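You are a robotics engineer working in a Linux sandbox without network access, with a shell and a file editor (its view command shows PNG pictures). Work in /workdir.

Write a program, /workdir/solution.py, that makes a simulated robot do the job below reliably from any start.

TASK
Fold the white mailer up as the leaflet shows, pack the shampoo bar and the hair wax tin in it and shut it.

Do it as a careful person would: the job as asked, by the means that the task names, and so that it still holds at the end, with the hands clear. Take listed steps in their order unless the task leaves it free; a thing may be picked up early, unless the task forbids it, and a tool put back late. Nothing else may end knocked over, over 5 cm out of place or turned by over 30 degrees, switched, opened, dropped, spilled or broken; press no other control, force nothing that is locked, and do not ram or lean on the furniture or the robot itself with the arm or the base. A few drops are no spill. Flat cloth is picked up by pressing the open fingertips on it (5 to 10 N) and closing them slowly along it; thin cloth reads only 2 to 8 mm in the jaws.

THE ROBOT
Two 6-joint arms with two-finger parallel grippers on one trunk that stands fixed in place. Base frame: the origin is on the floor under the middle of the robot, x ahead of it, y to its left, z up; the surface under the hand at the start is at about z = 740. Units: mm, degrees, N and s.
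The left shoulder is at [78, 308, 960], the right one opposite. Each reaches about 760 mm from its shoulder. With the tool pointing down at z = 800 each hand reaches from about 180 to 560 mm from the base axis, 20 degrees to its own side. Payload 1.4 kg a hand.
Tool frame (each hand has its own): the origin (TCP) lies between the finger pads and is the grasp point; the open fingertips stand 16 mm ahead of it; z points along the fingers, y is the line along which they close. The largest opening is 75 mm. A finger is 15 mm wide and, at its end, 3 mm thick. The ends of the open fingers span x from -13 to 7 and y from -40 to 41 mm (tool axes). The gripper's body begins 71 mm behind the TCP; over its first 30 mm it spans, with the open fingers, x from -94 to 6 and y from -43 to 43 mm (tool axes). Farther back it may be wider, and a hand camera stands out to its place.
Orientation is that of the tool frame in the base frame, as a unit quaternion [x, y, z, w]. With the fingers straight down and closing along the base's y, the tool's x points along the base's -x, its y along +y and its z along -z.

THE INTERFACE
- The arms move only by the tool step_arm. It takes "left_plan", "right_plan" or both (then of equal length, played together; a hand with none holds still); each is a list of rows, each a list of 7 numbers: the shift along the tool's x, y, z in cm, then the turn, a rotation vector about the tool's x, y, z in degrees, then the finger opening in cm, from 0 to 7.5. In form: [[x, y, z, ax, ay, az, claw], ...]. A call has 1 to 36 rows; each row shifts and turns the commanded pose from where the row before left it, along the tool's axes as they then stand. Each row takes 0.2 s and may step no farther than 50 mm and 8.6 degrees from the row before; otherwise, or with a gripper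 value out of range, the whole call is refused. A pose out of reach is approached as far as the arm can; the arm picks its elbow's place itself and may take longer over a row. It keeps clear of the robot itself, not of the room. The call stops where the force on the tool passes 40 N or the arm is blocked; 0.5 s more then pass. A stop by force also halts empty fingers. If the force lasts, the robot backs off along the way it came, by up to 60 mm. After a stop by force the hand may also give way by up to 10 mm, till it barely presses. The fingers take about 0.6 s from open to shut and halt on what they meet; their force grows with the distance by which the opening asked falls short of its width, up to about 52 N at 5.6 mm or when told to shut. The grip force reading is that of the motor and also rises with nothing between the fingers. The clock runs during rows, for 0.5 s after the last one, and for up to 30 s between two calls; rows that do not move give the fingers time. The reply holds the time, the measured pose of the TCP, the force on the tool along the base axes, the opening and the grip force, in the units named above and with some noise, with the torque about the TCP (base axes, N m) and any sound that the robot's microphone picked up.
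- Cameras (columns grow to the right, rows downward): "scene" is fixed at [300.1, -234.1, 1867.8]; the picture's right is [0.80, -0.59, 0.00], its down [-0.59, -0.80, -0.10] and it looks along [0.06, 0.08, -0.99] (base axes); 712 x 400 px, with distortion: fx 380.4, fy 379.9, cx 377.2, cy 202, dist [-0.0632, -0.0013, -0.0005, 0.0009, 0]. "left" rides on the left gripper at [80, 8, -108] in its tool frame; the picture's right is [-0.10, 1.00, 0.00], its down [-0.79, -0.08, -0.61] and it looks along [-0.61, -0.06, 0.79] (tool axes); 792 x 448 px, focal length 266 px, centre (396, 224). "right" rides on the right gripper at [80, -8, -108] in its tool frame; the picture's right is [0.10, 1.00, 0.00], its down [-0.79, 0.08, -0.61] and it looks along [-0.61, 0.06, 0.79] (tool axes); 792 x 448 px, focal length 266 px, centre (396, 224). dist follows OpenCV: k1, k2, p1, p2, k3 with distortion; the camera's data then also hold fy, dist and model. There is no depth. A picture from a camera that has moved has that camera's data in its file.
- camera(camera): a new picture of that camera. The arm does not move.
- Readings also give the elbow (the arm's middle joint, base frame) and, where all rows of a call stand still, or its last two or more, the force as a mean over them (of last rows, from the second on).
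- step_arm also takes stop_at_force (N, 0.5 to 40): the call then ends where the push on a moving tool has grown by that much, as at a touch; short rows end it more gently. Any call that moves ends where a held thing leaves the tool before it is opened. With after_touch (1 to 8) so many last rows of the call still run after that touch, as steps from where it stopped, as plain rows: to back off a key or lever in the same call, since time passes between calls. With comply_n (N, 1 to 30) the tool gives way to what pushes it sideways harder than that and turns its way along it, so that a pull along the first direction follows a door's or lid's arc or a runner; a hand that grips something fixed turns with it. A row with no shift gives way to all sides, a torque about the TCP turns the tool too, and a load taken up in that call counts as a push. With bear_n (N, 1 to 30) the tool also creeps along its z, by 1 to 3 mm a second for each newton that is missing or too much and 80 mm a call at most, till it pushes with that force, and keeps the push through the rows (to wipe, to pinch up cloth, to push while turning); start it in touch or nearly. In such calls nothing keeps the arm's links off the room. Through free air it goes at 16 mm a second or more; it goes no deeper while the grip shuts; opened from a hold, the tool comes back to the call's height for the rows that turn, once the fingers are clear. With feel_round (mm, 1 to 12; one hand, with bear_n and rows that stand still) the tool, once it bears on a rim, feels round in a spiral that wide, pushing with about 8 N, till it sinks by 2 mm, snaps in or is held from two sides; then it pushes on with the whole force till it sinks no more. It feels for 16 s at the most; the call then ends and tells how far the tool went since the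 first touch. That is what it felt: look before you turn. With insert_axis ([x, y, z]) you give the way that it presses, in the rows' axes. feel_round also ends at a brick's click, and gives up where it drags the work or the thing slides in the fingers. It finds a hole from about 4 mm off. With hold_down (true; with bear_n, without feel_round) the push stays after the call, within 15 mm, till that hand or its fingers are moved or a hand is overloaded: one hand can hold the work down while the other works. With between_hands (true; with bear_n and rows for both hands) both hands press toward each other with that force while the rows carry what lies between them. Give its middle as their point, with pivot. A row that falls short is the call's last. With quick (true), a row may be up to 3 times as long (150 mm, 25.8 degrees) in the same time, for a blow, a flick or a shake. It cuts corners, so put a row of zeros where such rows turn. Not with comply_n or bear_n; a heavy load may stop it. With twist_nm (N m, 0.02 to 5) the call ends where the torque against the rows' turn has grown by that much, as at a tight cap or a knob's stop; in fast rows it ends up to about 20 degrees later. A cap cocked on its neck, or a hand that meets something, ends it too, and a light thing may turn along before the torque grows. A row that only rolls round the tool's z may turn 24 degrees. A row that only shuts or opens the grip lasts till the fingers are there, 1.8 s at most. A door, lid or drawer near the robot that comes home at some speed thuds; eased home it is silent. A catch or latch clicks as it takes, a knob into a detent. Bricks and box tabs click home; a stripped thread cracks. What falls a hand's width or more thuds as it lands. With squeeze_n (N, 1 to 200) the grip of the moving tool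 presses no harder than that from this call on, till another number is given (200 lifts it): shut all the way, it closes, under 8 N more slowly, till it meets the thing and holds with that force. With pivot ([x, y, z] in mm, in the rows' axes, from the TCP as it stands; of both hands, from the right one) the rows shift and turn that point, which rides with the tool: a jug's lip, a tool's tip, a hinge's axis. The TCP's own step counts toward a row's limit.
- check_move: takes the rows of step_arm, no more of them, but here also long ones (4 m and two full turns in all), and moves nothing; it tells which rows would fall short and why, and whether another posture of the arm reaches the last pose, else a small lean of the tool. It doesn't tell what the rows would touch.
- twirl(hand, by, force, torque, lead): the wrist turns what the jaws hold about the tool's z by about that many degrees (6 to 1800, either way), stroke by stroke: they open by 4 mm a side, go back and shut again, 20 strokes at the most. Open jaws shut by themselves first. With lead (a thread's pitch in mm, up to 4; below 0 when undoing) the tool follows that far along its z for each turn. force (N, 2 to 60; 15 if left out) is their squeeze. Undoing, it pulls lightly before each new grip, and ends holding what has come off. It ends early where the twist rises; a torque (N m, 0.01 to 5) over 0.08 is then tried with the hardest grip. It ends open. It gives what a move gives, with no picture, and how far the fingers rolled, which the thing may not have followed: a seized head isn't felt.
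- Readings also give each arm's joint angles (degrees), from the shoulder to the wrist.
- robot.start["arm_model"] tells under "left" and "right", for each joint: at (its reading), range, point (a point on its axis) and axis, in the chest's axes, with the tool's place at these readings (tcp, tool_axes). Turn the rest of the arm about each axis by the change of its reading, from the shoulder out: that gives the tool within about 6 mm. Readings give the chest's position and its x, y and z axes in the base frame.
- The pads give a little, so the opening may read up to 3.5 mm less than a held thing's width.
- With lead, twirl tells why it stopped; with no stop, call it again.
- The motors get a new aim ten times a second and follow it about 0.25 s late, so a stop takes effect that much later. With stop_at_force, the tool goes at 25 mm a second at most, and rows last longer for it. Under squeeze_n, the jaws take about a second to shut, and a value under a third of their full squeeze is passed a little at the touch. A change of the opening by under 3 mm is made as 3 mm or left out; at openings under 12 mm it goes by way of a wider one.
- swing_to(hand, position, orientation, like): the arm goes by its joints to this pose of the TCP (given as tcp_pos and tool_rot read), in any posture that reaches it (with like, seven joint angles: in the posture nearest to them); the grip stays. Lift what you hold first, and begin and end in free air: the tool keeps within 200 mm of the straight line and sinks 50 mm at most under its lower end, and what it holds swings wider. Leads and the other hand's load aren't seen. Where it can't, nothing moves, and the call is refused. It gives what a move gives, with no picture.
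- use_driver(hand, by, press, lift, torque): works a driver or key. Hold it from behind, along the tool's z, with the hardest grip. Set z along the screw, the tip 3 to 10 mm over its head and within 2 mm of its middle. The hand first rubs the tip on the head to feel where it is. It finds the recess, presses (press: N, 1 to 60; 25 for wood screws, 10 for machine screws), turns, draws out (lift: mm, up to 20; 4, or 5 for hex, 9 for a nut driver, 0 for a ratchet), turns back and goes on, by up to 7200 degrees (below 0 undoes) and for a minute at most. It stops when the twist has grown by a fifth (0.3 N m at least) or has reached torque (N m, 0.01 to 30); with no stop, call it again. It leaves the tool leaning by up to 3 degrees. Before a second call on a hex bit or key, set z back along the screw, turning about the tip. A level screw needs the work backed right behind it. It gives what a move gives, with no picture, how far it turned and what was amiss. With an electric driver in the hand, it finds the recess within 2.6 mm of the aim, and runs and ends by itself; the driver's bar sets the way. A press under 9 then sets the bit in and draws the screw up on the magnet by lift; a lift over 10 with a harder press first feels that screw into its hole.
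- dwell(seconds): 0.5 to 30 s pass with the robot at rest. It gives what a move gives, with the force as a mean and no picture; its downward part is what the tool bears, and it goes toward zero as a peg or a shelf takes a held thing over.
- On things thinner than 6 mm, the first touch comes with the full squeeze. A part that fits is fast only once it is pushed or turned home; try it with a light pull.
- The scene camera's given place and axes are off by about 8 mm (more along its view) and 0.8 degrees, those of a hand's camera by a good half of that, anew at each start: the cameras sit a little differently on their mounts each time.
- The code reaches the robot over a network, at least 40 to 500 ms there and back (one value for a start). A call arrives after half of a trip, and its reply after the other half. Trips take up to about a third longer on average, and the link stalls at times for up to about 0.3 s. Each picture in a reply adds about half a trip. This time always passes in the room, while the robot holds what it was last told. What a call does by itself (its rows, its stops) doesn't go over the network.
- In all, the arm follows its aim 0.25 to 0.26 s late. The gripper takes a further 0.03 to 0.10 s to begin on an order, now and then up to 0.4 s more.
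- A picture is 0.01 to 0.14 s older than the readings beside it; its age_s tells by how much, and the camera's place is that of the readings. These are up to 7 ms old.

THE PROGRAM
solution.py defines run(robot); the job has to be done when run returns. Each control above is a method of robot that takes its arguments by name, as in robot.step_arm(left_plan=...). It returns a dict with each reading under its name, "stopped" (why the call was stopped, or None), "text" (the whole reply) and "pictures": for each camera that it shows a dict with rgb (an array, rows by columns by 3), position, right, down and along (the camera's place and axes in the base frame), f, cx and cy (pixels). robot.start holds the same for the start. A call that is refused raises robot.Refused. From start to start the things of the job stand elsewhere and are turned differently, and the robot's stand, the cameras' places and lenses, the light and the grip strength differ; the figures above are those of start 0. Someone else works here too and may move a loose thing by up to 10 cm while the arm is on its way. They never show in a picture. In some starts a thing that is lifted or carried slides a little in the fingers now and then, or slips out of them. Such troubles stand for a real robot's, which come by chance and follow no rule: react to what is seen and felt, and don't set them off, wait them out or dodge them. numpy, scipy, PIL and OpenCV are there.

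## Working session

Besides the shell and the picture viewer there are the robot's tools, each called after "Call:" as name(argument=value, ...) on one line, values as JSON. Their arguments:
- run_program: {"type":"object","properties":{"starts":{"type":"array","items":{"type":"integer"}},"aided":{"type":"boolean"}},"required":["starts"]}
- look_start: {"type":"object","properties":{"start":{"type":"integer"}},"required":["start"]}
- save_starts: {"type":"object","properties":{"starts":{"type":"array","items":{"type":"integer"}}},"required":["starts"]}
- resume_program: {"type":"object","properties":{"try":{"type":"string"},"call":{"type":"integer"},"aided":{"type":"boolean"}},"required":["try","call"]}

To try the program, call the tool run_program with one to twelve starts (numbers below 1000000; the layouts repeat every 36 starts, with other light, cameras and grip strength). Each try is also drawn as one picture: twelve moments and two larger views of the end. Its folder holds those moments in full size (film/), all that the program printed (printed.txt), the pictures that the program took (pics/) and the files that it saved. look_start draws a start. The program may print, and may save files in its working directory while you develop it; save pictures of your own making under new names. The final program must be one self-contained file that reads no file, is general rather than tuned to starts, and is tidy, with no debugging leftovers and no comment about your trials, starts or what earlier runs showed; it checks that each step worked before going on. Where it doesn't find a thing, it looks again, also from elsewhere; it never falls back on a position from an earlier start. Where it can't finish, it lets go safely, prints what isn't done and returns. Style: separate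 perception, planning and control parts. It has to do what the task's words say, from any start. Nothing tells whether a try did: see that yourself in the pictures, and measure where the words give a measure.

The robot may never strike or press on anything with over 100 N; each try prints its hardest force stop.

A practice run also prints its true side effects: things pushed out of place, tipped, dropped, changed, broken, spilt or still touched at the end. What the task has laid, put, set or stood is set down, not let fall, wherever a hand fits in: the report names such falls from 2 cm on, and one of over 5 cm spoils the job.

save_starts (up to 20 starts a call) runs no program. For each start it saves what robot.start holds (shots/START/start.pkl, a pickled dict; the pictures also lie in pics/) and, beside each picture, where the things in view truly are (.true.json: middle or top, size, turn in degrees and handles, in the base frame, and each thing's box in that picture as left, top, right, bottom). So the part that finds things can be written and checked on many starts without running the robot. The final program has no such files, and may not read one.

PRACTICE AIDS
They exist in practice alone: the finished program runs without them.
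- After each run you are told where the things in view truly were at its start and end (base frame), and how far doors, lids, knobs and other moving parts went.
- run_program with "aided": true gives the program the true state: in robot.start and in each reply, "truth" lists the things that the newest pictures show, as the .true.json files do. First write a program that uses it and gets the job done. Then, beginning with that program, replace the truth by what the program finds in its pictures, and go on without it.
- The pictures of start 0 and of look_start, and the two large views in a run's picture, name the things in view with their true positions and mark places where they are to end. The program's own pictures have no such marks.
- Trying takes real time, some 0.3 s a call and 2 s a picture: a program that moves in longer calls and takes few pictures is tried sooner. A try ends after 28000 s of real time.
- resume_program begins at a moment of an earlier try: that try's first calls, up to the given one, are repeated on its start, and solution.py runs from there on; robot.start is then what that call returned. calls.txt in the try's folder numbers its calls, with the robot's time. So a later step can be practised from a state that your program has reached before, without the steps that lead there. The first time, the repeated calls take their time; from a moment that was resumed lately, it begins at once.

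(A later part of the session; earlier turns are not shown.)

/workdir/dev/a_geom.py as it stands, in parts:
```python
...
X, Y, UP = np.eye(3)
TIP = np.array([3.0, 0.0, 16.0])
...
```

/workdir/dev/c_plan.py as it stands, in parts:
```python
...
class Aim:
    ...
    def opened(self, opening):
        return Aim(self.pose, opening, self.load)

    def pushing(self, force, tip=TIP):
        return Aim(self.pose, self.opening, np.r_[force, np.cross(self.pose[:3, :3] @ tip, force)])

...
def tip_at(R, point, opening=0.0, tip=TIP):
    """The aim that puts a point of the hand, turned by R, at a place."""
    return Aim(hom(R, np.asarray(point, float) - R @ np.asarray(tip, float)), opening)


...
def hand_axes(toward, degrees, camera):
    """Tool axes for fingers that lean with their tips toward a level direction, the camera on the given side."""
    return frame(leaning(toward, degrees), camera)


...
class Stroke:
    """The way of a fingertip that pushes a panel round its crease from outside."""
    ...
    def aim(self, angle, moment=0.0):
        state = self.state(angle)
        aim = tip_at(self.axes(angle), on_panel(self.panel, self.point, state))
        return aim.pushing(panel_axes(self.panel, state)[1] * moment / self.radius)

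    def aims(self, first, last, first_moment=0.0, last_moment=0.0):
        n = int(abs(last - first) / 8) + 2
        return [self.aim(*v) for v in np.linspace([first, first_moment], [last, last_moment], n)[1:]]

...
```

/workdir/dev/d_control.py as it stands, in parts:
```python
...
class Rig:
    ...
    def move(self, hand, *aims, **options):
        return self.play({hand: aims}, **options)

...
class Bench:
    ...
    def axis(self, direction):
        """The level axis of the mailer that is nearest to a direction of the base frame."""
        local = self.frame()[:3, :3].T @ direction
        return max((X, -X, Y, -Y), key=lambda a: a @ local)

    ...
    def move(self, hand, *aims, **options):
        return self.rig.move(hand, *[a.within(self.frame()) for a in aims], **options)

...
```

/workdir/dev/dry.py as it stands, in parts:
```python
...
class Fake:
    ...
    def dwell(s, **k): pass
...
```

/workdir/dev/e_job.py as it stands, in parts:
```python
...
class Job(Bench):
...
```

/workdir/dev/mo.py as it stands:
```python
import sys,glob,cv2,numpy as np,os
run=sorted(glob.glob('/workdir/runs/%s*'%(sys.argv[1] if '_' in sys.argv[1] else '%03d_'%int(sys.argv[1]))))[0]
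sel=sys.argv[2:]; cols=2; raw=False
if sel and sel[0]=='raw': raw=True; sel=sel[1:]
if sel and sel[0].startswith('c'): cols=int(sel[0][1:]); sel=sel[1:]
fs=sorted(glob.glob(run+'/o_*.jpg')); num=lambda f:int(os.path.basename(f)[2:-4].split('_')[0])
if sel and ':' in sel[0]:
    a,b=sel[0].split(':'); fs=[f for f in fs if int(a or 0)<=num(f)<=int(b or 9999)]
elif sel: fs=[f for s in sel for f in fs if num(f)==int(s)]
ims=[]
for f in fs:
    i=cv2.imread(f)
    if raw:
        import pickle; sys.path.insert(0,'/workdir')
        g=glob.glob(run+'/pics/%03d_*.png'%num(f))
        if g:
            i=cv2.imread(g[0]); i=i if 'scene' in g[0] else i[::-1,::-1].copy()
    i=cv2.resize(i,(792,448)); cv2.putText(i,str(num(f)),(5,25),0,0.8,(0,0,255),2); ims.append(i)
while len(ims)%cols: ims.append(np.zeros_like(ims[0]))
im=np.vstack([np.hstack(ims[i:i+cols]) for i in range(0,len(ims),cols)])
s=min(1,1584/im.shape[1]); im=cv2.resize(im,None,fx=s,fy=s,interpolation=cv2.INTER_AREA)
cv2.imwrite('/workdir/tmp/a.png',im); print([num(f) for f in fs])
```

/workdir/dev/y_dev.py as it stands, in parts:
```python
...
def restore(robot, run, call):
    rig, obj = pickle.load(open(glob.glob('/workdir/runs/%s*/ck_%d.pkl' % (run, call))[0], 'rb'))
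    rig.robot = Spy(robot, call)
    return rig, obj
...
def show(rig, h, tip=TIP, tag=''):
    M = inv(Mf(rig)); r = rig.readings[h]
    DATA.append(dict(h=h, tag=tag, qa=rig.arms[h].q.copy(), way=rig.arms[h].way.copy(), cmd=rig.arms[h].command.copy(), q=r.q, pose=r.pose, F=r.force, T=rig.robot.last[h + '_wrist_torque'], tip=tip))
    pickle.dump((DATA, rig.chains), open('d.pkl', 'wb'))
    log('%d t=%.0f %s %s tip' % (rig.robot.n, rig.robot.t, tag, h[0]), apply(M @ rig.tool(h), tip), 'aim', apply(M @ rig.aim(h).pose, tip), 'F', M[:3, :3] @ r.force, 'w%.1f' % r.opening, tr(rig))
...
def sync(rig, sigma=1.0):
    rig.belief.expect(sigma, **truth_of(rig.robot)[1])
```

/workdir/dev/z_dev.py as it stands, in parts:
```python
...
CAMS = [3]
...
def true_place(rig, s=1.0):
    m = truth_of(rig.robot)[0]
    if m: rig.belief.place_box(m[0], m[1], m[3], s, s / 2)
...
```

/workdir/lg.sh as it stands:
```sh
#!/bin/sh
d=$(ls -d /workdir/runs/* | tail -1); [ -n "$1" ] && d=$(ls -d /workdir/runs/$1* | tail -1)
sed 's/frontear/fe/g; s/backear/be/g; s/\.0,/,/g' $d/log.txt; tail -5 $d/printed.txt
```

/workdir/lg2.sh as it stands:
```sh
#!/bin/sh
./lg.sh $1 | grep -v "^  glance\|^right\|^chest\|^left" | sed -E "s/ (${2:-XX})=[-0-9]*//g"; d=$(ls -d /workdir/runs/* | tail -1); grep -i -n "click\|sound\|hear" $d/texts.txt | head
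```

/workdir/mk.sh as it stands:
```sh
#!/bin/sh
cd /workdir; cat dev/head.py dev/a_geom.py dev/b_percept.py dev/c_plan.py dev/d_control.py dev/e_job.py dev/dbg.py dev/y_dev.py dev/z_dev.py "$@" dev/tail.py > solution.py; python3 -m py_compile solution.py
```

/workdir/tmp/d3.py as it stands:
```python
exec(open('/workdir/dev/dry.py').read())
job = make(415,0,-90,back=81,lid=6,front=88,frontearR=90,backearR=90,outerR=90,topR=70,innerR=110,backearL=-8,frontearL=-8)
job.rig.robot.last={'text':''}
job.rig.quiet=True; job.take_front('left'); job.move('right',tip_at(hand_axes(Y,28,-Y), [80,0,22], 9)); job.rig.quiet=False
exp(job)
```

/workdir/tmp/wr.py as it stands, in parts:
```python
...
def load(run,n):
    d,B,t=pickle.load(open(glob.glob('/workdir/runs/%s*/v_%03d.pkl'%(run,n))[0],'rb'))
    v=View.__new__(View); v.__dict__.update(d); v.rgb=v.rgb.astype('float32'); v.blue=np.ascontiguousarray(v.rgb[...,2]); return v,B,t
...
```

```bash
cd /workdir && ./lg2.sh "" "feL|beL"; python3 dev/mo.py 51 raw
```

```text
199 t=351 released l tip [-69.7 -55.8 112.9] aim [-70.1 -55.5 112.7] F [-0.1  0.2  0.2] w29.6 T[416, 0, 741, -90, 0] innerR=112 outerR=90 topR=68 feR=90 beR=90 front=89 wingR=1 back=81 lid=7 outerL=1
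200 t=353 open12 r tip [79.6  1.5 25.3] aim [80. -1. 22.] F [-0.6 -0.2  1. ] w12.5 T[416, -1, 742, -90, 0] innerR=109 outerR=90 topR=67 feR=90 beR=89 front=89 back=81 wingR=1 lid=7 outerL=1
203 t=359 nudged l tip [-57.9  49.7 139.2] aim [-56.   47.  141.7] F [-0.5  7.9 -0.4] w2.7 T[415, 0, 744, -89, 2] innerR=108 outerR=90 topR=68 feR=90 beR=90 lid=12 front=86 wingR=1 back=81
204 t=361 nudged l tip [-61.7  42.  138.6] aim [-56.   34.8 140.8] F [ 0.2  4.7 -0.5] w2.7 T[417, 3, 744, -87, 2] innerR=109 outerR=90 feR=90 topR=68 beR=89 lid=16 tuck=-2 front=86 wingR=1 back=82
205 t=363 shut r tip [77.7 -1.2 24.3] aim [80. -1. 22.] F [ 1.3 -2.3  0.4] w9.1 T[417, 4, 744, -87, 2] innerR=110 outerR=90 feR=90 topR=70 beR=90 lid=16 tuck=-2 front=86 wingR=1 back=82
checkpoint 205
206 t=365 down 8 r tip [76.7 -3.5 22.5] aim [80. -1. 22.] F [-1.2 -1.2  6.7] w9.1 T[417, 4, 744, -87, 2] innerR=110 outerR=90 feR=90 topR=70 beR=90 lid=16 tuck=-2 front=86 wingR=1 back=82
207 t=367 down 16 r tip [76.4 -6.9 19.8] aim [80. -1. 22.] F [-0.5 -0.2 13.2] w8.7 T[416, 4, 744, -87, 1] innerR=109 outerR=90 feR=90 topR=71 beR=90 lid=16 tuck=-1 front=86 wingR=1 back=82
checkpoint 209
[208, 209]
```

```bash
cd /workdir && cat > dev/e7.py <<'E'
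def exp(job):
    rig = job.rig
    hand, holder, out = 'right', 'left', X
    shut = job.aim(hand)
    job.move(hand, shut.opened(13), rest=2); show(rig, hand, TIP, 'open13')
    R = hand_axes(Y, 47, -Y); palm = np.array([5, 0, -66])
    at = lambda z: tip_at(R, [80, -32, z], 13, palm)
    job.move(hand, at(74), step=8); show(rig, hand, TIP, 'leant')
    job.checkpoint()
    for f in (2, 5, 9, 14, 20):
        job.move(hand, at(64).pushing(-f * UP, palm)); show(rig, hand, TIP, 'down %d' % f)
    job.move(hand, at(64).opened(0).pushing(-20 * UP, palm), squeeze_n=10, rest=4); show(rig, hand, TIP, 'shut')
    job.glance(holder, hand)
    job.checkpoint()
def run(robot):
    rig, _ = restore(robot, '047', 197); CAMS[0] = 2
    job = Job(rig); sync(rig); true_place(rig)
    exp(job)
E
./mk.sh dev/e7.py; python3 tmp/d3.py
```

```text
<module>/exp:1388      margin 62 r j3@0 | r:f1-outerR 2@0 r:f1-innerR 2@0 r:f2-topR 2@0
<module>/exp:1391      margin 50 r j3@0 | r:f1-outerR 2@0 r:f2-topR 2@0 r:f1-backearR 5@0 r:f1-frontearR 5@0
<module>/exp:1394      margin 49 r j3@0 | r:body-topR -5@0 r:body-innerR -4@0 r:body-outerR -3@0 r:body-frontearR -1@0 r:f1-backearR 5@0
<module>/exp:1394      margin 49 r j3@0 | r:body-topR -5@0 r:body-innerR -4@0 r:body-outerR -3@0 r:body-frontearR -1@0 r:f1-backearR 5@0
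<module>/exp:1394      margin 48 r j3@0 | r:body-topR -5@0 r:body-innerR -4@0 r:body-outerR -3@0 r:body-frontearR -1@0 r:f1-backearR 5@0
<module>/exp:1394      margin 48 r j3@0 | r:body-topR -5@0 r:body-innerR -4@0 r:body-outerR -3@0 r:body-frontearR -1@0 r:f1-backearR 5@0
<module>/exp:1394      margin 47 r j3@0 | r:body-topR -5@0 r:body-innerR -4@0 r:body-outerR -3@0 r:body-frontearR -1@0 r:f1-backearR 5@0
<module>/exp:1395      margin 47 r j3@0 | r:f4-topR -5@0 r:f1-outerR -5@0 r:f1-innerR -5@0 r:f1-backearR -1@0 r:f2-frontearR -1@0
```

Call:
resume_program(try="047_start26", call=197, aided=true)

```text
start 26: the program ran to its end; ended at 358 s after 10 calls; force stops 0; side effects: order box front is still touched; order box right side is still touched; order box right inner is still touched; order box right roll is still touched; picture: runs/052_start26/film.png
truly, at the start (base frame, mm): white mailer middle [343.0, -45.0, 741.0], turned -167.0 degrees; shampoo bar middle [443.0, 338.0, 750.0], turned 104.0 degrees; white mailer inside top [344.0, -49.0, 743.0], turned -167.0 degrees; hair wax tin middle [366.0, -389.0, 749.0], turned 51.0 degrees; white mailer front wall middle [325.0, 35.0, 741.0], turned to 0.0 degrees (shut 90.0, open 0.0); white mailer left front ear middle [425.0, 56.0, 741.0], turned to -0.0 degrees (shut 90.0, open 0.0); white mailer right front ear middle [225.0, 12.0, 741.0], turned to -0.0 degrees (shut 90.0, open 0.0); white mailer lid middle [378.0, -203.0, 741.0], turned to -0.0 degrees (shut 90.0, open 0.0); white mailer right lid wing middle [286.0, -224.0, 741.0], turned to 0.0 degrees (shut 90.0, open 0.0); white mailer tuck flap middle [395.0, -278.0, 741.0], turned to -0.0 degrees (shut 90.0, open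 0.0); white mailer back wall middle [361.0, -125.0, 741.0], turned to -0.0 degrees (shut 90.0, open 0.0); white mailer right back ear middle [260.0, -146.0, 741.0], turned to 0.0 degrees (shut 90.0, open 0.0); white mailer left outer wall middle [454.0, -20.0, 741.0], turned to -0.0 degrees (shut 90.0, open 0.0); white mailer right outer wall middle [232.0, -69.0, 741.0], turned to -0.0 degrees (shut 90.0, open 0.0); white mailer left lid wing middle [470.0, -183.0, 741.0], turned to 0.0 degrees (shut 90.0, open 0.0); white mailer left wall top middle [487.0, -13.0, 741.0], turned to -0.0 degrees (shut 90.0, open 0.0)
truly, at the end (base frame, mm): white mailer middle [417.0, 1.0, 741.0], turned -89.0 degrees; shampoo bar middle [443.0, 338.0, 750.0], turned 104.0 degrees; white mailer inside top [421.0, 1.0, 743.0], turned -89.0 degrees; hair wax tin middle [366.0, -389.0, 749.0], turned 51.0 degrees; white mailer right outer wall middle [417.0, -82.0, 772.0], turned to 90.0 degrees (shut 90.0, open 0.0); white mailer right inner wall middle [417.0, -76.0, 775.0], turned to 107.8 degrees (shut 90.0, open 0.0); white mailer right back ear middle [451.0, -79.0, 774.0], turned to 89.5 degrees (shut 90.0, open 0.0); white mailer right wall top middle [417.0, -79.0, 804.0], turned to 72.4 degrees (shut 90.0, open 0.0); white mailer right front ear middle [388.0, -79.0, 771.0], turned to 89.5 degrees (shut 90.0, open 0.0); white mailer left front ear middle [360.0, 103.0, 770.0], turned to -8.9 degrees (shut 90.0, open 0.0); white mailer front wall middle [364.0, 1.0, 772.0], turned to 88.9 degrees (shut 90.0, open 0.0); white mailer back wall middle [473.0, 2.0, 772.0], turned to 81.3 degrees (shut 90.0, open 0.0); white mailer left outer wall middle [415.0, 115.0, 742.0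], turned to 0.8 degrees (shut 90.0, open 0.0); white mailer right lid wing middle [479.0, -93.0, 852.0], turned to 1.3 degrees (shut 90.0, open 0.0); white mailer left back ear middle [475.0, 104.0, 770.0], turned to -8.0 degrees (shut 90.0, open 0.0); white mailer lid middle [479.0, 2.0, 852.0], turned to 6.8 degrees (shut 90.0, open 0.0)
truly, parts that move: white mailer front wall turns from 90 (shut) to 0 (open) degrees: 0 at the start, 0 to 88.9 on the way, 88.9 at the end; white mailer left front ear turns from 90 (shut) to 0 (open) degrees: -0 at the start, -8.9 to -0 on the way, -8.9 at the end; white mailer right front ear turns from 90 (shut) to 0 (open) degrees: -0 at the start, -0 to 89.7 on the way, 89.5 at the end; white mailer lid turns from 90 (shut) to 0 (open) degrees: -0 at the start, -0 to 6.8 on the way, 6.8 at the end; white mailer right lid wing turns from 90 (shut) to 0 (open) degrees: 0 at the start, 0 to 1.3 on the way, 1.3 at the end; white mailer tuck flap turns from 90 (shut) to 0 (open) degrees: -0 at the start, -0 to -0 on the way, -0 at the end; white mailer back wall turns from 90 (shut) to 0 (open) degrees: -0 at the start, -0 to 81.3 on the way, 81.3 at the end; white mailer right back ear turns from 90 (shut) to 0 (open) degrees: 0 at the start, 0 to 91.1 on the way, 89.5 at the end
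```

```bash
cd /workdir && ./lg2.sh "" "feL|beL"; python3 dev/mo.py 52 raw
```

```text
198 t=347 open13 r tip [78.2  1.5 25.5] aim [80. -1. 22.] F [-0.6  1.2  0.8] w13.3 T[416, 0, 742, -90, 0] innerR=107 outerR=90 topR=67 feR=90 beR=90 front=89 outerL=1 back=80 wingR=1 lid=7
199 t=348 leant r tip [78.3 23.5 15.8] aim [80.  29.3 19.5] F [-0.7 -1.2  2.3] w13.3 T[416, 1, 742, -90, 0] outerR=90 innerR=109 beR=90 topR=67 feR=90 front=89 back=80 outerL=1 wingR=1 lid=7
checkpoint 199
200 t=350 down 2 r tip [78.2 24.8 14.3] aim [80.  29.3  9.5] F [ 1.6 -4.6 13.5] w14.1 T[416, 1, 741, -90, 0] outerR=90 innerR=106 beR=90 topR=69 feR=89 front=89 back=80 outerL=1 wingR=1 lid=7
201 t=351 down 5 r tip [77.8 25.2 14. ] aim [80.  29.3  9.5] F [ 1.  -3.3 12.7] w12.2 T[416, 1, 741, -89, 0] outerR=90 innerR=107 beR=91 topR=70 feR=90 front=89 back=81 outerL=1 wingR=1 lid=7
202 t=352 down 9 r tip [77.7 24.3 12.6] aim [80.  29.3  9.5] F [ 2.5 -6.2 15.6] w12.2 T[416, 1, 741, -89, 0] outerR=90 innerR=107 beR=91 topR=70 feR=90 front=89 back=81 outerL=1 wingR=1 lid=7
203 t=354 down 14 r tip [77.  23.3 11.7] aim [80.  29.3  9.5] F [ 2.3 -5.5 19.2] w12.2 T[416, 1, 741, -89, 0] outerR=90 innerR=107 beR=91 topR=70 feR=90 front=89 back=81 outerL=1 wingR=1 lid=7
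204 t=355 down 20 r tip [76.5 21.4  9.9] aim [80.  29.3  9.5] F [ 1.8 -4.9 26.4] w12.2 T[417, 1, 741, -89, 0] outerR=90 innerR=107 beR=91 topR=70 feR=90 front=89 back=81 outerL=1 wingR=1 lid=7
205 t=357 shut r tip [77.7 21.1  9.5] aim [80.  29.3  9.5] F [ 0.8 -4.7 25.5] w9.1 T[417, 1, 741, -89, 0] outerR=90 innerR=108 beR=90 topR=72 feR=90 front=89 back=81 outerL=1 wingR=1 lid=7
checkpoint 207
[206, 207]
```

```bash
cd /workdir && cat dev/e5.py dev/e6.py; sed -n '/^def run/,$p' runs/034*/solution.py 2>/dev/null | head -30; ls runs/034*/ | head -80 | tr '\n' ' '; ./lg.sh 034 | cut -c1-220; python3 -c "
import numpy as np; P=np.load('tmp/poses.npy'); print([(i,int(p[0]),int(p[1]),int(np.degrees(p[2]))) for i,p in enumerate(P)])"
```

```text
def run(robot):
    rig, _ = restore(robot, '034', 83)
    job = Job(rig); sync(rig)
    job.glance('right', 'left'); log(tr(rig))
    job.raise_front(); log(tr(rig))
    job.park(*HANDS); job.see_angle('front', 85)
    keep(rig)
def run(robot):
    rig = Rig(Spy(robot)); rng = np.random.default_rng(0); D = []
    home = lambda s: hom(frame([0, 0, -1], [-1, 0, 0]), [330, s * 250, 900])
    rig.play({h: [(home(s), 75)] for h, s in zip(HANDS, (1, -1))}, step=40, swing=8)
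    def rec(tag):
        r = rig.robot.reply
        D.append({h: dict(tag=tag, qc=rig.posture[h].copy(), cmd=rig.command[h].copy(), q=rig.readings[h].q, pose=rig.readings[h].pose, F=r[h + '_force'], T=r[h + '_wrist_torque']) for h in HANDS})
    rec('start')
    for k in range(8):
        base = {h: hom(rotv(rng.normal(size=3) * 0.2) @ home(s)[:3, :3] @ turn([0, 1, 0], -15), home(s)[:3, 3] + rng.uniform(-50, 50, 3)) for h, s in zip(HANDS, (1, -1))}
        rig.play({h: [(base[h], None)] for h in HANDS}, step=20); rec('big')
        rig.play({h: [(base[h], None)] for h in HANDS}, rest=3); rec('rest')
        for j in range(7):
            sc = [1, 2, 4, 8, 8, 3, 15][j]
            rig.play({h: [(rig.aim(h) @ hom(rotv(rng.normal(size=3) * sc / 300), rng.normal(size=3) * sc), None)] for h in HANDS}, step=4); rec('small')
    pickle.dump((D, rig.chains), open('d.pkl', 'wb'))
def run(robot):
    rig, _ = restore(robot, '022', 24)
    job = Job(rig)
    job.drag(level_pose(405, 0, 178), lambda P: True); log('dragged', be(rig), tr(rig))
    job.glance('scene', reaches=(12, 10, 6, 4, 3, 2)); log(tr(rig))
    keep(rig)
    job.raise_back(); log(tr(rig))
    keep(rig)
import sys as _s, types as _t
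_m = _t.ModuleType('prog'); _m.__dict__.update(globals()); _s.modules['prog'] = _m
calls.txt ck_31.pkl ck_45.pkl ck_53.pkl ck_83.pkl d.pkl film film.png log.txt o_031.jpg o_039.jpg pics printed.txt solution.py texts.txt v_031.pkl v_039.pkl v_043.pkl v_044.pkl v_045.pkl v_056.pkl v_057.pkl v_058.pkl v_061.pkl v_062.pkl v_063.pkl v_072.pkl v_073.pkl v_074.pkl v_078.pkl v_079.pkl v_080.pkl dragged B[376.0 -12.4 741.5 yaw 179.7 tilt 0.0]  T[388, -17, 742, -175, 0] 
  fit 31 scene share 1.00 B[385.8 -15.5 741.5 yaw -175.3 tilt 0.0] 
T[388, -17, 742, -175, 0] 
checkpoint 31
  fit 39 right share 0.81 B[387.8 -17.8 741.5 yaw -175.1 tilt 0.1] 
41 t=77 prised r tip [ -5.  197.  126.8] aim [ -0.  216.7 136.2] F [-0.6  0.3 -0.6] w69.2 T[388, -17, 741, -175, 0] lid=6
  see 45 back -0.0 T[388, -17, 741, -175, 0] tuck=-1 lid=6
checkpoint 45
51 t=100 far r tip [  0.4 -12.3 198. ] aim [  0.   -9.3 198.3] F [-0.3  1.8  2.3] w0.0 T[388, -17, 741, -175, 0] tuck=4 back=90 lid=24
53 t=106 slid r tip [-2.  71.7 55.8] aim [ 0.  68.2 48.7] F [1.  2.1 5.4] w0.0 T[388, -17, 741, -175, 0] lid=10 back=68 tuck=1
checkpoint 53
54 t=108 peak 112 reached 114 M 130 r tip [-2.  30.  58.7] aim [ 0.  35.6 49. ] F [-0.8  2.6  2.5] w0.0 T[388, -17, 741, -175, 0] back=109 lid=10 tuck=1
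  see 58 back 67.0 T[388, -17, 741, -175, 0] back=67 lid=10 tuck=1
59 t=114 peak 142 reached 140 M 130 r tip [-1.1 16.7 34.2] aim [ 0.  14.1 34.9] F [-4.6  4.4  1.9] w0.0 T[388, -17, 741, -175, 0] back=135 lid=10 beL=-1 beR=-1 tuck=1
  see 63 back 70.5 T[388, -17, 741, -175, 0] back=70 lid=10 beL=-1 beR=-1 tuck=1
70 t=126 peak 152 reached 150 M 628 r tip [-2.1  9.  29.9] aim [ 0.   8.8 27.6] F [ 4.4  6.9 13.4] w0.0 T[388, -17, 741, -175, 0] back=143 beL=-18 beR=-18 tuck=1
  see 74 back 83.0 T[388, -17, 741, -175, 0] back=83 lid=8 beL=-5 beR=-5 tuck=1
76 t=135 peak 152 reached 151 M 662 r tip [ 5.7  6.5 29.8] aim [ 0.   8.8 27.6] F [ 3.5  7.5 14.4] w0.0 T[388, -17, 741, -175, 0] back=145 lid=-2 beR=-22 beL=-22 tuck=1
  see 80 back 84.5 T[388, -17, 741, -175, 0] back=84 lid=5 beL=-8 beR=-8 tuck=1
T[388, -17, 741, -175, 0] back=84 lid=5 beL=-8 beR=-8 tuck=1
checkpoint 83
[(0, 480, -57, 179), (1, 438, -45, -84), (2, 476, 48, -55), (3, 509, 77, 71), (4, 456, 20, -147), (5, 382, -21, -159), (6, 348, -160, -122), (7, 457, -86, -103), (8, 409, 151, 37), (9, 367, 1, 149), (10, 439, -51, 27), (11, 540, 217, 162), (12, 476, -17, -52), (13, 432, -150, 106), (14, 450, 13, -135), (15, 325, -92, -145), (16, 445, 158, 68), (17, 395, 85, -64), (18, 359, 123, 79), (19, 473, 42, -45), (20, 419, -194, -74), (21, 450, -155, 41), (22, 434, -44, -121), (23, 356, 61, -75), (24, 377, -124, -121), (25, 419, -4, 30), (26, 342, -44, -167), (27, 559, -45, 83), (28, 466, -164, -136), (29, 450, -108, 39), (30, 440, -20, 135), (31, 338, 151, -130), (32, 400, 131, -74), (33, 375, 94, 149), (34, 372, -112, -85), (35, 316, -70, -88)]
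```

```bash
cd /workdir && cat > dev/e7.py <<'E'
def run(robot):
    rig, _ = restore(robot, '034', 53); CAMS[0] = 1
    job = Job(rig); sync(rig); true_place(rig)
    near = job.axis(-X); pusher = 'right'
    axes = lambda angle: hand_axes(-Y, np.interp(angle, [30, 75, 110], [46, 55, 48]), near)
    stroke = Stroke('back', 50, 0, axes, {})
    a = 74
    for peak, wait in ((112, 0), (112, 0), (112, 20), (138, 0), (138, 0), (138, 0), (138, 8), (138, 30), (138, 30)):
        job.move(pusher, *stroke.aims(a, peak, 130 * (a > 70), 140), step=8); show(rig, pusher, TIP, 'peak %d wait %d' % (peak, wait))
        if wait: rig.robot.dwell(seconds=wait); show(rig, pusher, TIP, 'waited')
        a = 52
        job.move(pusher, *stroke.aims(peak, a, 140, 0), step=10); show(rig, pusher, TIP, 'back')
E
./mk.sh dev/e7.py
```

```text
(no output)
```

Call:
resume_program(try="034_start26", call=53, aided=true)

```text
start 26: the program ran to its end; ended at 248 s after 22 calls; force stops 0; side effects: order box is still touched; picture: runs/053_start26/film.png
truly, at the start (base frame, mm): white mailer middle [343.0, -45.0, 741.0], turned -167.0 degrees; shampoo bar middle [443.0, 338.0, 750.0], turned 104.0 degrees; white mailer inside top [344.0, -49.0, 743.0], turned -167.0 degrees; hair wax tin middle [366.0, -389.0, 749.0], turned 51.0 degrees; white mailer front wall middle [325.0, 35.0, 741.0], turned to 0.0 degrees (shut 90.0, open 0.0); white mailer left front ear middle [425.0, 56.0, 741.0], turned to -0.0 degrees (shut 90.0, open 0.0); white mailer right front ear middle [225.0, 12.0, 741.0], turned to -0.0 degrees (shut 90.0, open 0.0); white mailer lid middle [378.0, -203.0, 741.0], turned to -0.0 degrees (shut 90.0, open 0.0); white mailer right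 lid wing middle [286.0, -224.0, 741.0], turned to 0.0 degrees (shut 90.0, open 0.0); white mailer tuck flap middle [395.0, -278.0, 741.0], turned to -0.0 degrees (shut 90.0, open 0.0); white mailer back wall middle [361.0, -125.0, 741.0], turned to -0.0 degrees (shut 90.0, open 0.0); white mailer right back ear middle [260.0, -146.0, 741.0], turned to 0.0 degrees (shut 90.0, open 0.0); white mailer left outer wall middle [454.0, -20.0, 741.0], turned to -0.0 degrees (shut 90.0, open 0.0); white mailer right outer wall middle [232.0, -69.0, 741.0], turned to -0.0 degrees (shut 90.0, open 0.0); white mailer left lid wing middle [470.0, -183.0, 741.0], turned to 0.0 degrees (shut 90.0, open 0.0); white mailer left wall top middle [487.0, -13.0, 741.0], turned to -0.0 degrees (shut 90.0, open 0.0)
truly, at the end (base frame, mm): white mailer middle [388.0, -17.0, 741.0], turned -175.0 degrees; shampoo bar middle [443.0, 338.0, 750.0], turned 104.0 degrees; white mailer inside top [388.0, -21.0, 743.0], turned -175.0 degrees; hair wax tin middle [366.0, -389.0, 749.0], turned 51.0 degrees; white mailer front wall middle [381.0, 64.0, 742.0], turned to 0.5 degrees (shut 90.0, open 0.0); white mailer back wall middle [393.0, -74.0, 772.0], turned to 78.8 degrees (shut 90.0, open 0.0); white mailer lid middle [393.0, -82.0, 851.0], turned to 9.6 degrees (shut 90.0, open 0.0); white mailer left front ear middle [484.0, 71.0, 742.0], turned to 0.0 degrees (shut 90.0, open 0.0); white mailer left back ear middle [495.0, -66.0, 770.0], turned to -0.5 degrees (shut 90.0, open 0.0); white mailer right back ear middle [291.0, -83.0, 770.0], turned to -0.5 degrees (shut 90.0, open 0.0); white mailer right front ear middle [279.0, 55.0, 742.0], turned to 0.0 degrees (shut 90.0, open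 0.0); white mailer left lid wing middle [487.0, -74.0, 851.0], turned to -0.0 degrees (shut 90.0, open 0.0); white mailer left outer wall middle [502.0, -8.0, 741.0], turned to 0.0 degrees (shut 90.0, open 0.0); white mailer right lid wing middle [299.0, -89.0, 851.0], turned to -0.0 degrees (shut 90.0, open 0.0); white mailer right outer wall middle [274.0, -26.0, 742.0], turned to 0.0 degrees (shut 90.0, open 0.0); white mailer tuck flap middle [393.0, -83.0, 928.0], turned to 1.1 degrees (shut 90.0, open 0.0)
truly, parts that move: white mailer front wall turns from 90 (shut) to 0 (open) degrees: 0 at the start, 0 to 0.5 on the way, 0.5 at the end; white mailer left front ear turns from 90 (shut) to 0 (open) degrees: -0 at the start, -0 to -0 on the way, 0 at the end; white mailer right front ear turns from 90 (shut) to 0 (open) degrees: -0 at the start, -0 to -0 on the way, 0 at the end; white mailer lid turns from 90 (shut) to 0 (open) degrees: -0 at the start, -0 to 25.4 on the way, 9.6 at the end; white mailer right lid wing turns from 90 (shut) to 0 (open) degrees: 0 at the start, 0 to 0 on the way, -0 at the end; white mailer tuck flap turns from 90 (shut) to 0 (open) degrees: -0 at the start, -0.7 to 3.8 on the way, 1.1 at the end; white mailer back wall turns from 90 (shut) to 0 (open) degrees: -0 at the start, -0 to 134.5 on the way, 78.8 at the end; white mailer right back ear turns from 90 (shut) to 0 (open) degrees: 0 at the start, -0.5 to 0 on the way, -0.5 at the end
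```

```bash
cd /workdir && ./lg2.sh "" "feL|beL"
```

```text
54 t=108 peak 112 wait 0 r tip [-1.4 29.7 58.1] aim [ 0.  35.6 49. ] F [2.4 1.8 0.1] w0.0 T[388, -17, 741, -175, 0] back=110 lid=10 tuck=1
55 t=110 back r tip [-1.5 84.6 49. ] aim [ 0.  84.6 39.1] F [2.5 1.7 3.1] w0.0 T[388, -17, 741, -175, 0] lid=10 back=56 tuck=1
56 t=113 peak 112 wait 0 r tip [-1.5 29.2 57.7] aim [ 0.  35.6 49. ] F [-0.6  1.2  1.4] w0.0 T[388, -17, 741, -175, 0] back=111 lid=10 tuck=1
57 t=115 back r tip [-1.9 84.  39.9] aim [ 0.  84.6 39.1] F [ 1.6 -0.6  0.5] w0.0 T[388, -17, 741, -175, 0] back=55 lid=10 tuck=1
58 t=118 peak 112 wait 20 r tip [-0.2 35.7 47.5] aim [ 0.  35.6 49. ] F [-1.   2.4 -1.1] w0.0 T[388, -17, 741, -175, 0] back=108 lid=10 tuck=1
59 t=138 waited r tip [-0.2 35.7 47.5] aim [ 0.  35.6 49. ] F [-1.   2.4 -1.1] w0.0 T[388, -17, 741, -175, 0] back=108 lid=10 tuck=1
60 t=141 back r tip [-0.5 84.3 40.4] aim [ 0.  84.6 39.1] F [ 6.9 -2.4  2.8] w0.0 T[388, -17, 741, -175, 0] back=59 lid=10 tuck=1
61 t=144 peak 138 wait 0 r tip [-0.2 17.5 36.7] aim [ 0.  16.4 37.2] F [0.7 2.1 2.7] w0.0 T[388, -17, 741, -175, 0] back=133 lid=10 tuck=1
62 t=147 back r tip [-0.9 83.2 39.9] aim [ 0.  84.6 39.1] F [ 3.9 -0.5  0.3] w0.0 T[388, -17, 741, -175, 0] back=66 lid=10 tuck=1
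63 t=150 peak 138 wait 0 r tip [ 1.  16.3 37.4] aim [ 0.  16.4 37.2] F [0.6 3.1 3.3] w0.0 T[388, -17, 741, -175, 0] back=134 lid=10 tuck=1
64 t=153 back r tip [-0.3 84.  40. ] aim [ 0.  84.6 39.1] F [-2.1 -0.8 -0.8] w0.0 T[388, -17, 741, -175, 0] back=70 lid=10 tuck=1
65 t=156 peak 138 wait 0 r tip [ 0.6 16.7 37.2] aim [ 0.  16.4 37.2] F [-3.1  2.9  0.6] w0.0 T[388, -17, 741, -175, 0] back=133 lid=10 tuck=1
66 t=159 back r tip [ 0.7 83.3 40. ] aim [ 0.  84.6 39.1] F [-0.6  0.1 -0.4] w0.0 T[388, -17, 741, -175, 0] back=72 lid=10 tuck=1
67 t=162 peak 138 wait 8 r tip [ 1.6 16.1 37.5] aim [ 0.  16.4 37.2] F [-2.6  2.6  1.9] w0.0 T[388, -17, 741, -175, 0] back=134 lid=10 tuck=1
68 t=171 waited r tip [ 1.6 16.1 37.5] aim [ 0.  16.4 37.2] F [-2.6  2.6  1.9] w0.0 T[388, -17, 741, -175, 0] back=134 lid=10 tuck=1
69 t=174 back r tip [ 0.9 84.4 39.6] aim [ 0.  84.6 39.1] F [ 5.8 -0.4  1.7] w0.0 T[388, -17, 741, -175, 0] back=78 lid=10 tuck=1
70 t=177 peak 138 wait 30 r tip [ 1.4 15.8 38.1] aim [ 0.  16.4 37.2] F [1.6 1.9 3.7] w0.0 T[388, -17, 741, -175, 0] back=134 lid=10 tuck=1
71 t=208 waited r tip [ 1.4 15.8 38.1] aim [ 0.  16.4 37.2] F [1.6 1.9 3.7] w0.0 T[388, -17, 741, -175, 0] back=134 lid=10 tuck=1
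72 t=211 back r tip [ 1.1 85.3 39.7] aim [ 0.  84.6 39.1] F [ 1.9 -1.7  1.6] w0.0 T[388, -17, 741, -175, 0] back=79 lid=10 tuck=1
73 t=214 peak 138 wait 30 r tip [ 1.8 16.1 37.6] aim [ 0.  16.4 37.2] F [2.  2.3 3.5] w0.0 T[388, -17, 741, -175, 0] back=134 lid=10 tuck=1
74 t=244 waited r tip [ 1.8 16.1 37.6] aim [ 0.  16.4 37.2] F [2.  2.3 3.5] w0.0 T[388, -17, 741, -175, 0] back=134 lid=10 tuck=1
75 t=248 back r tip [ 0.9 84.7 40.6] aim [ 0.  84.6 39.1] F [-1.3 -1.2 -0.6] w0.0 T[388, -17, 741, -175, 0] back=79 lid=10 tuck=1
```

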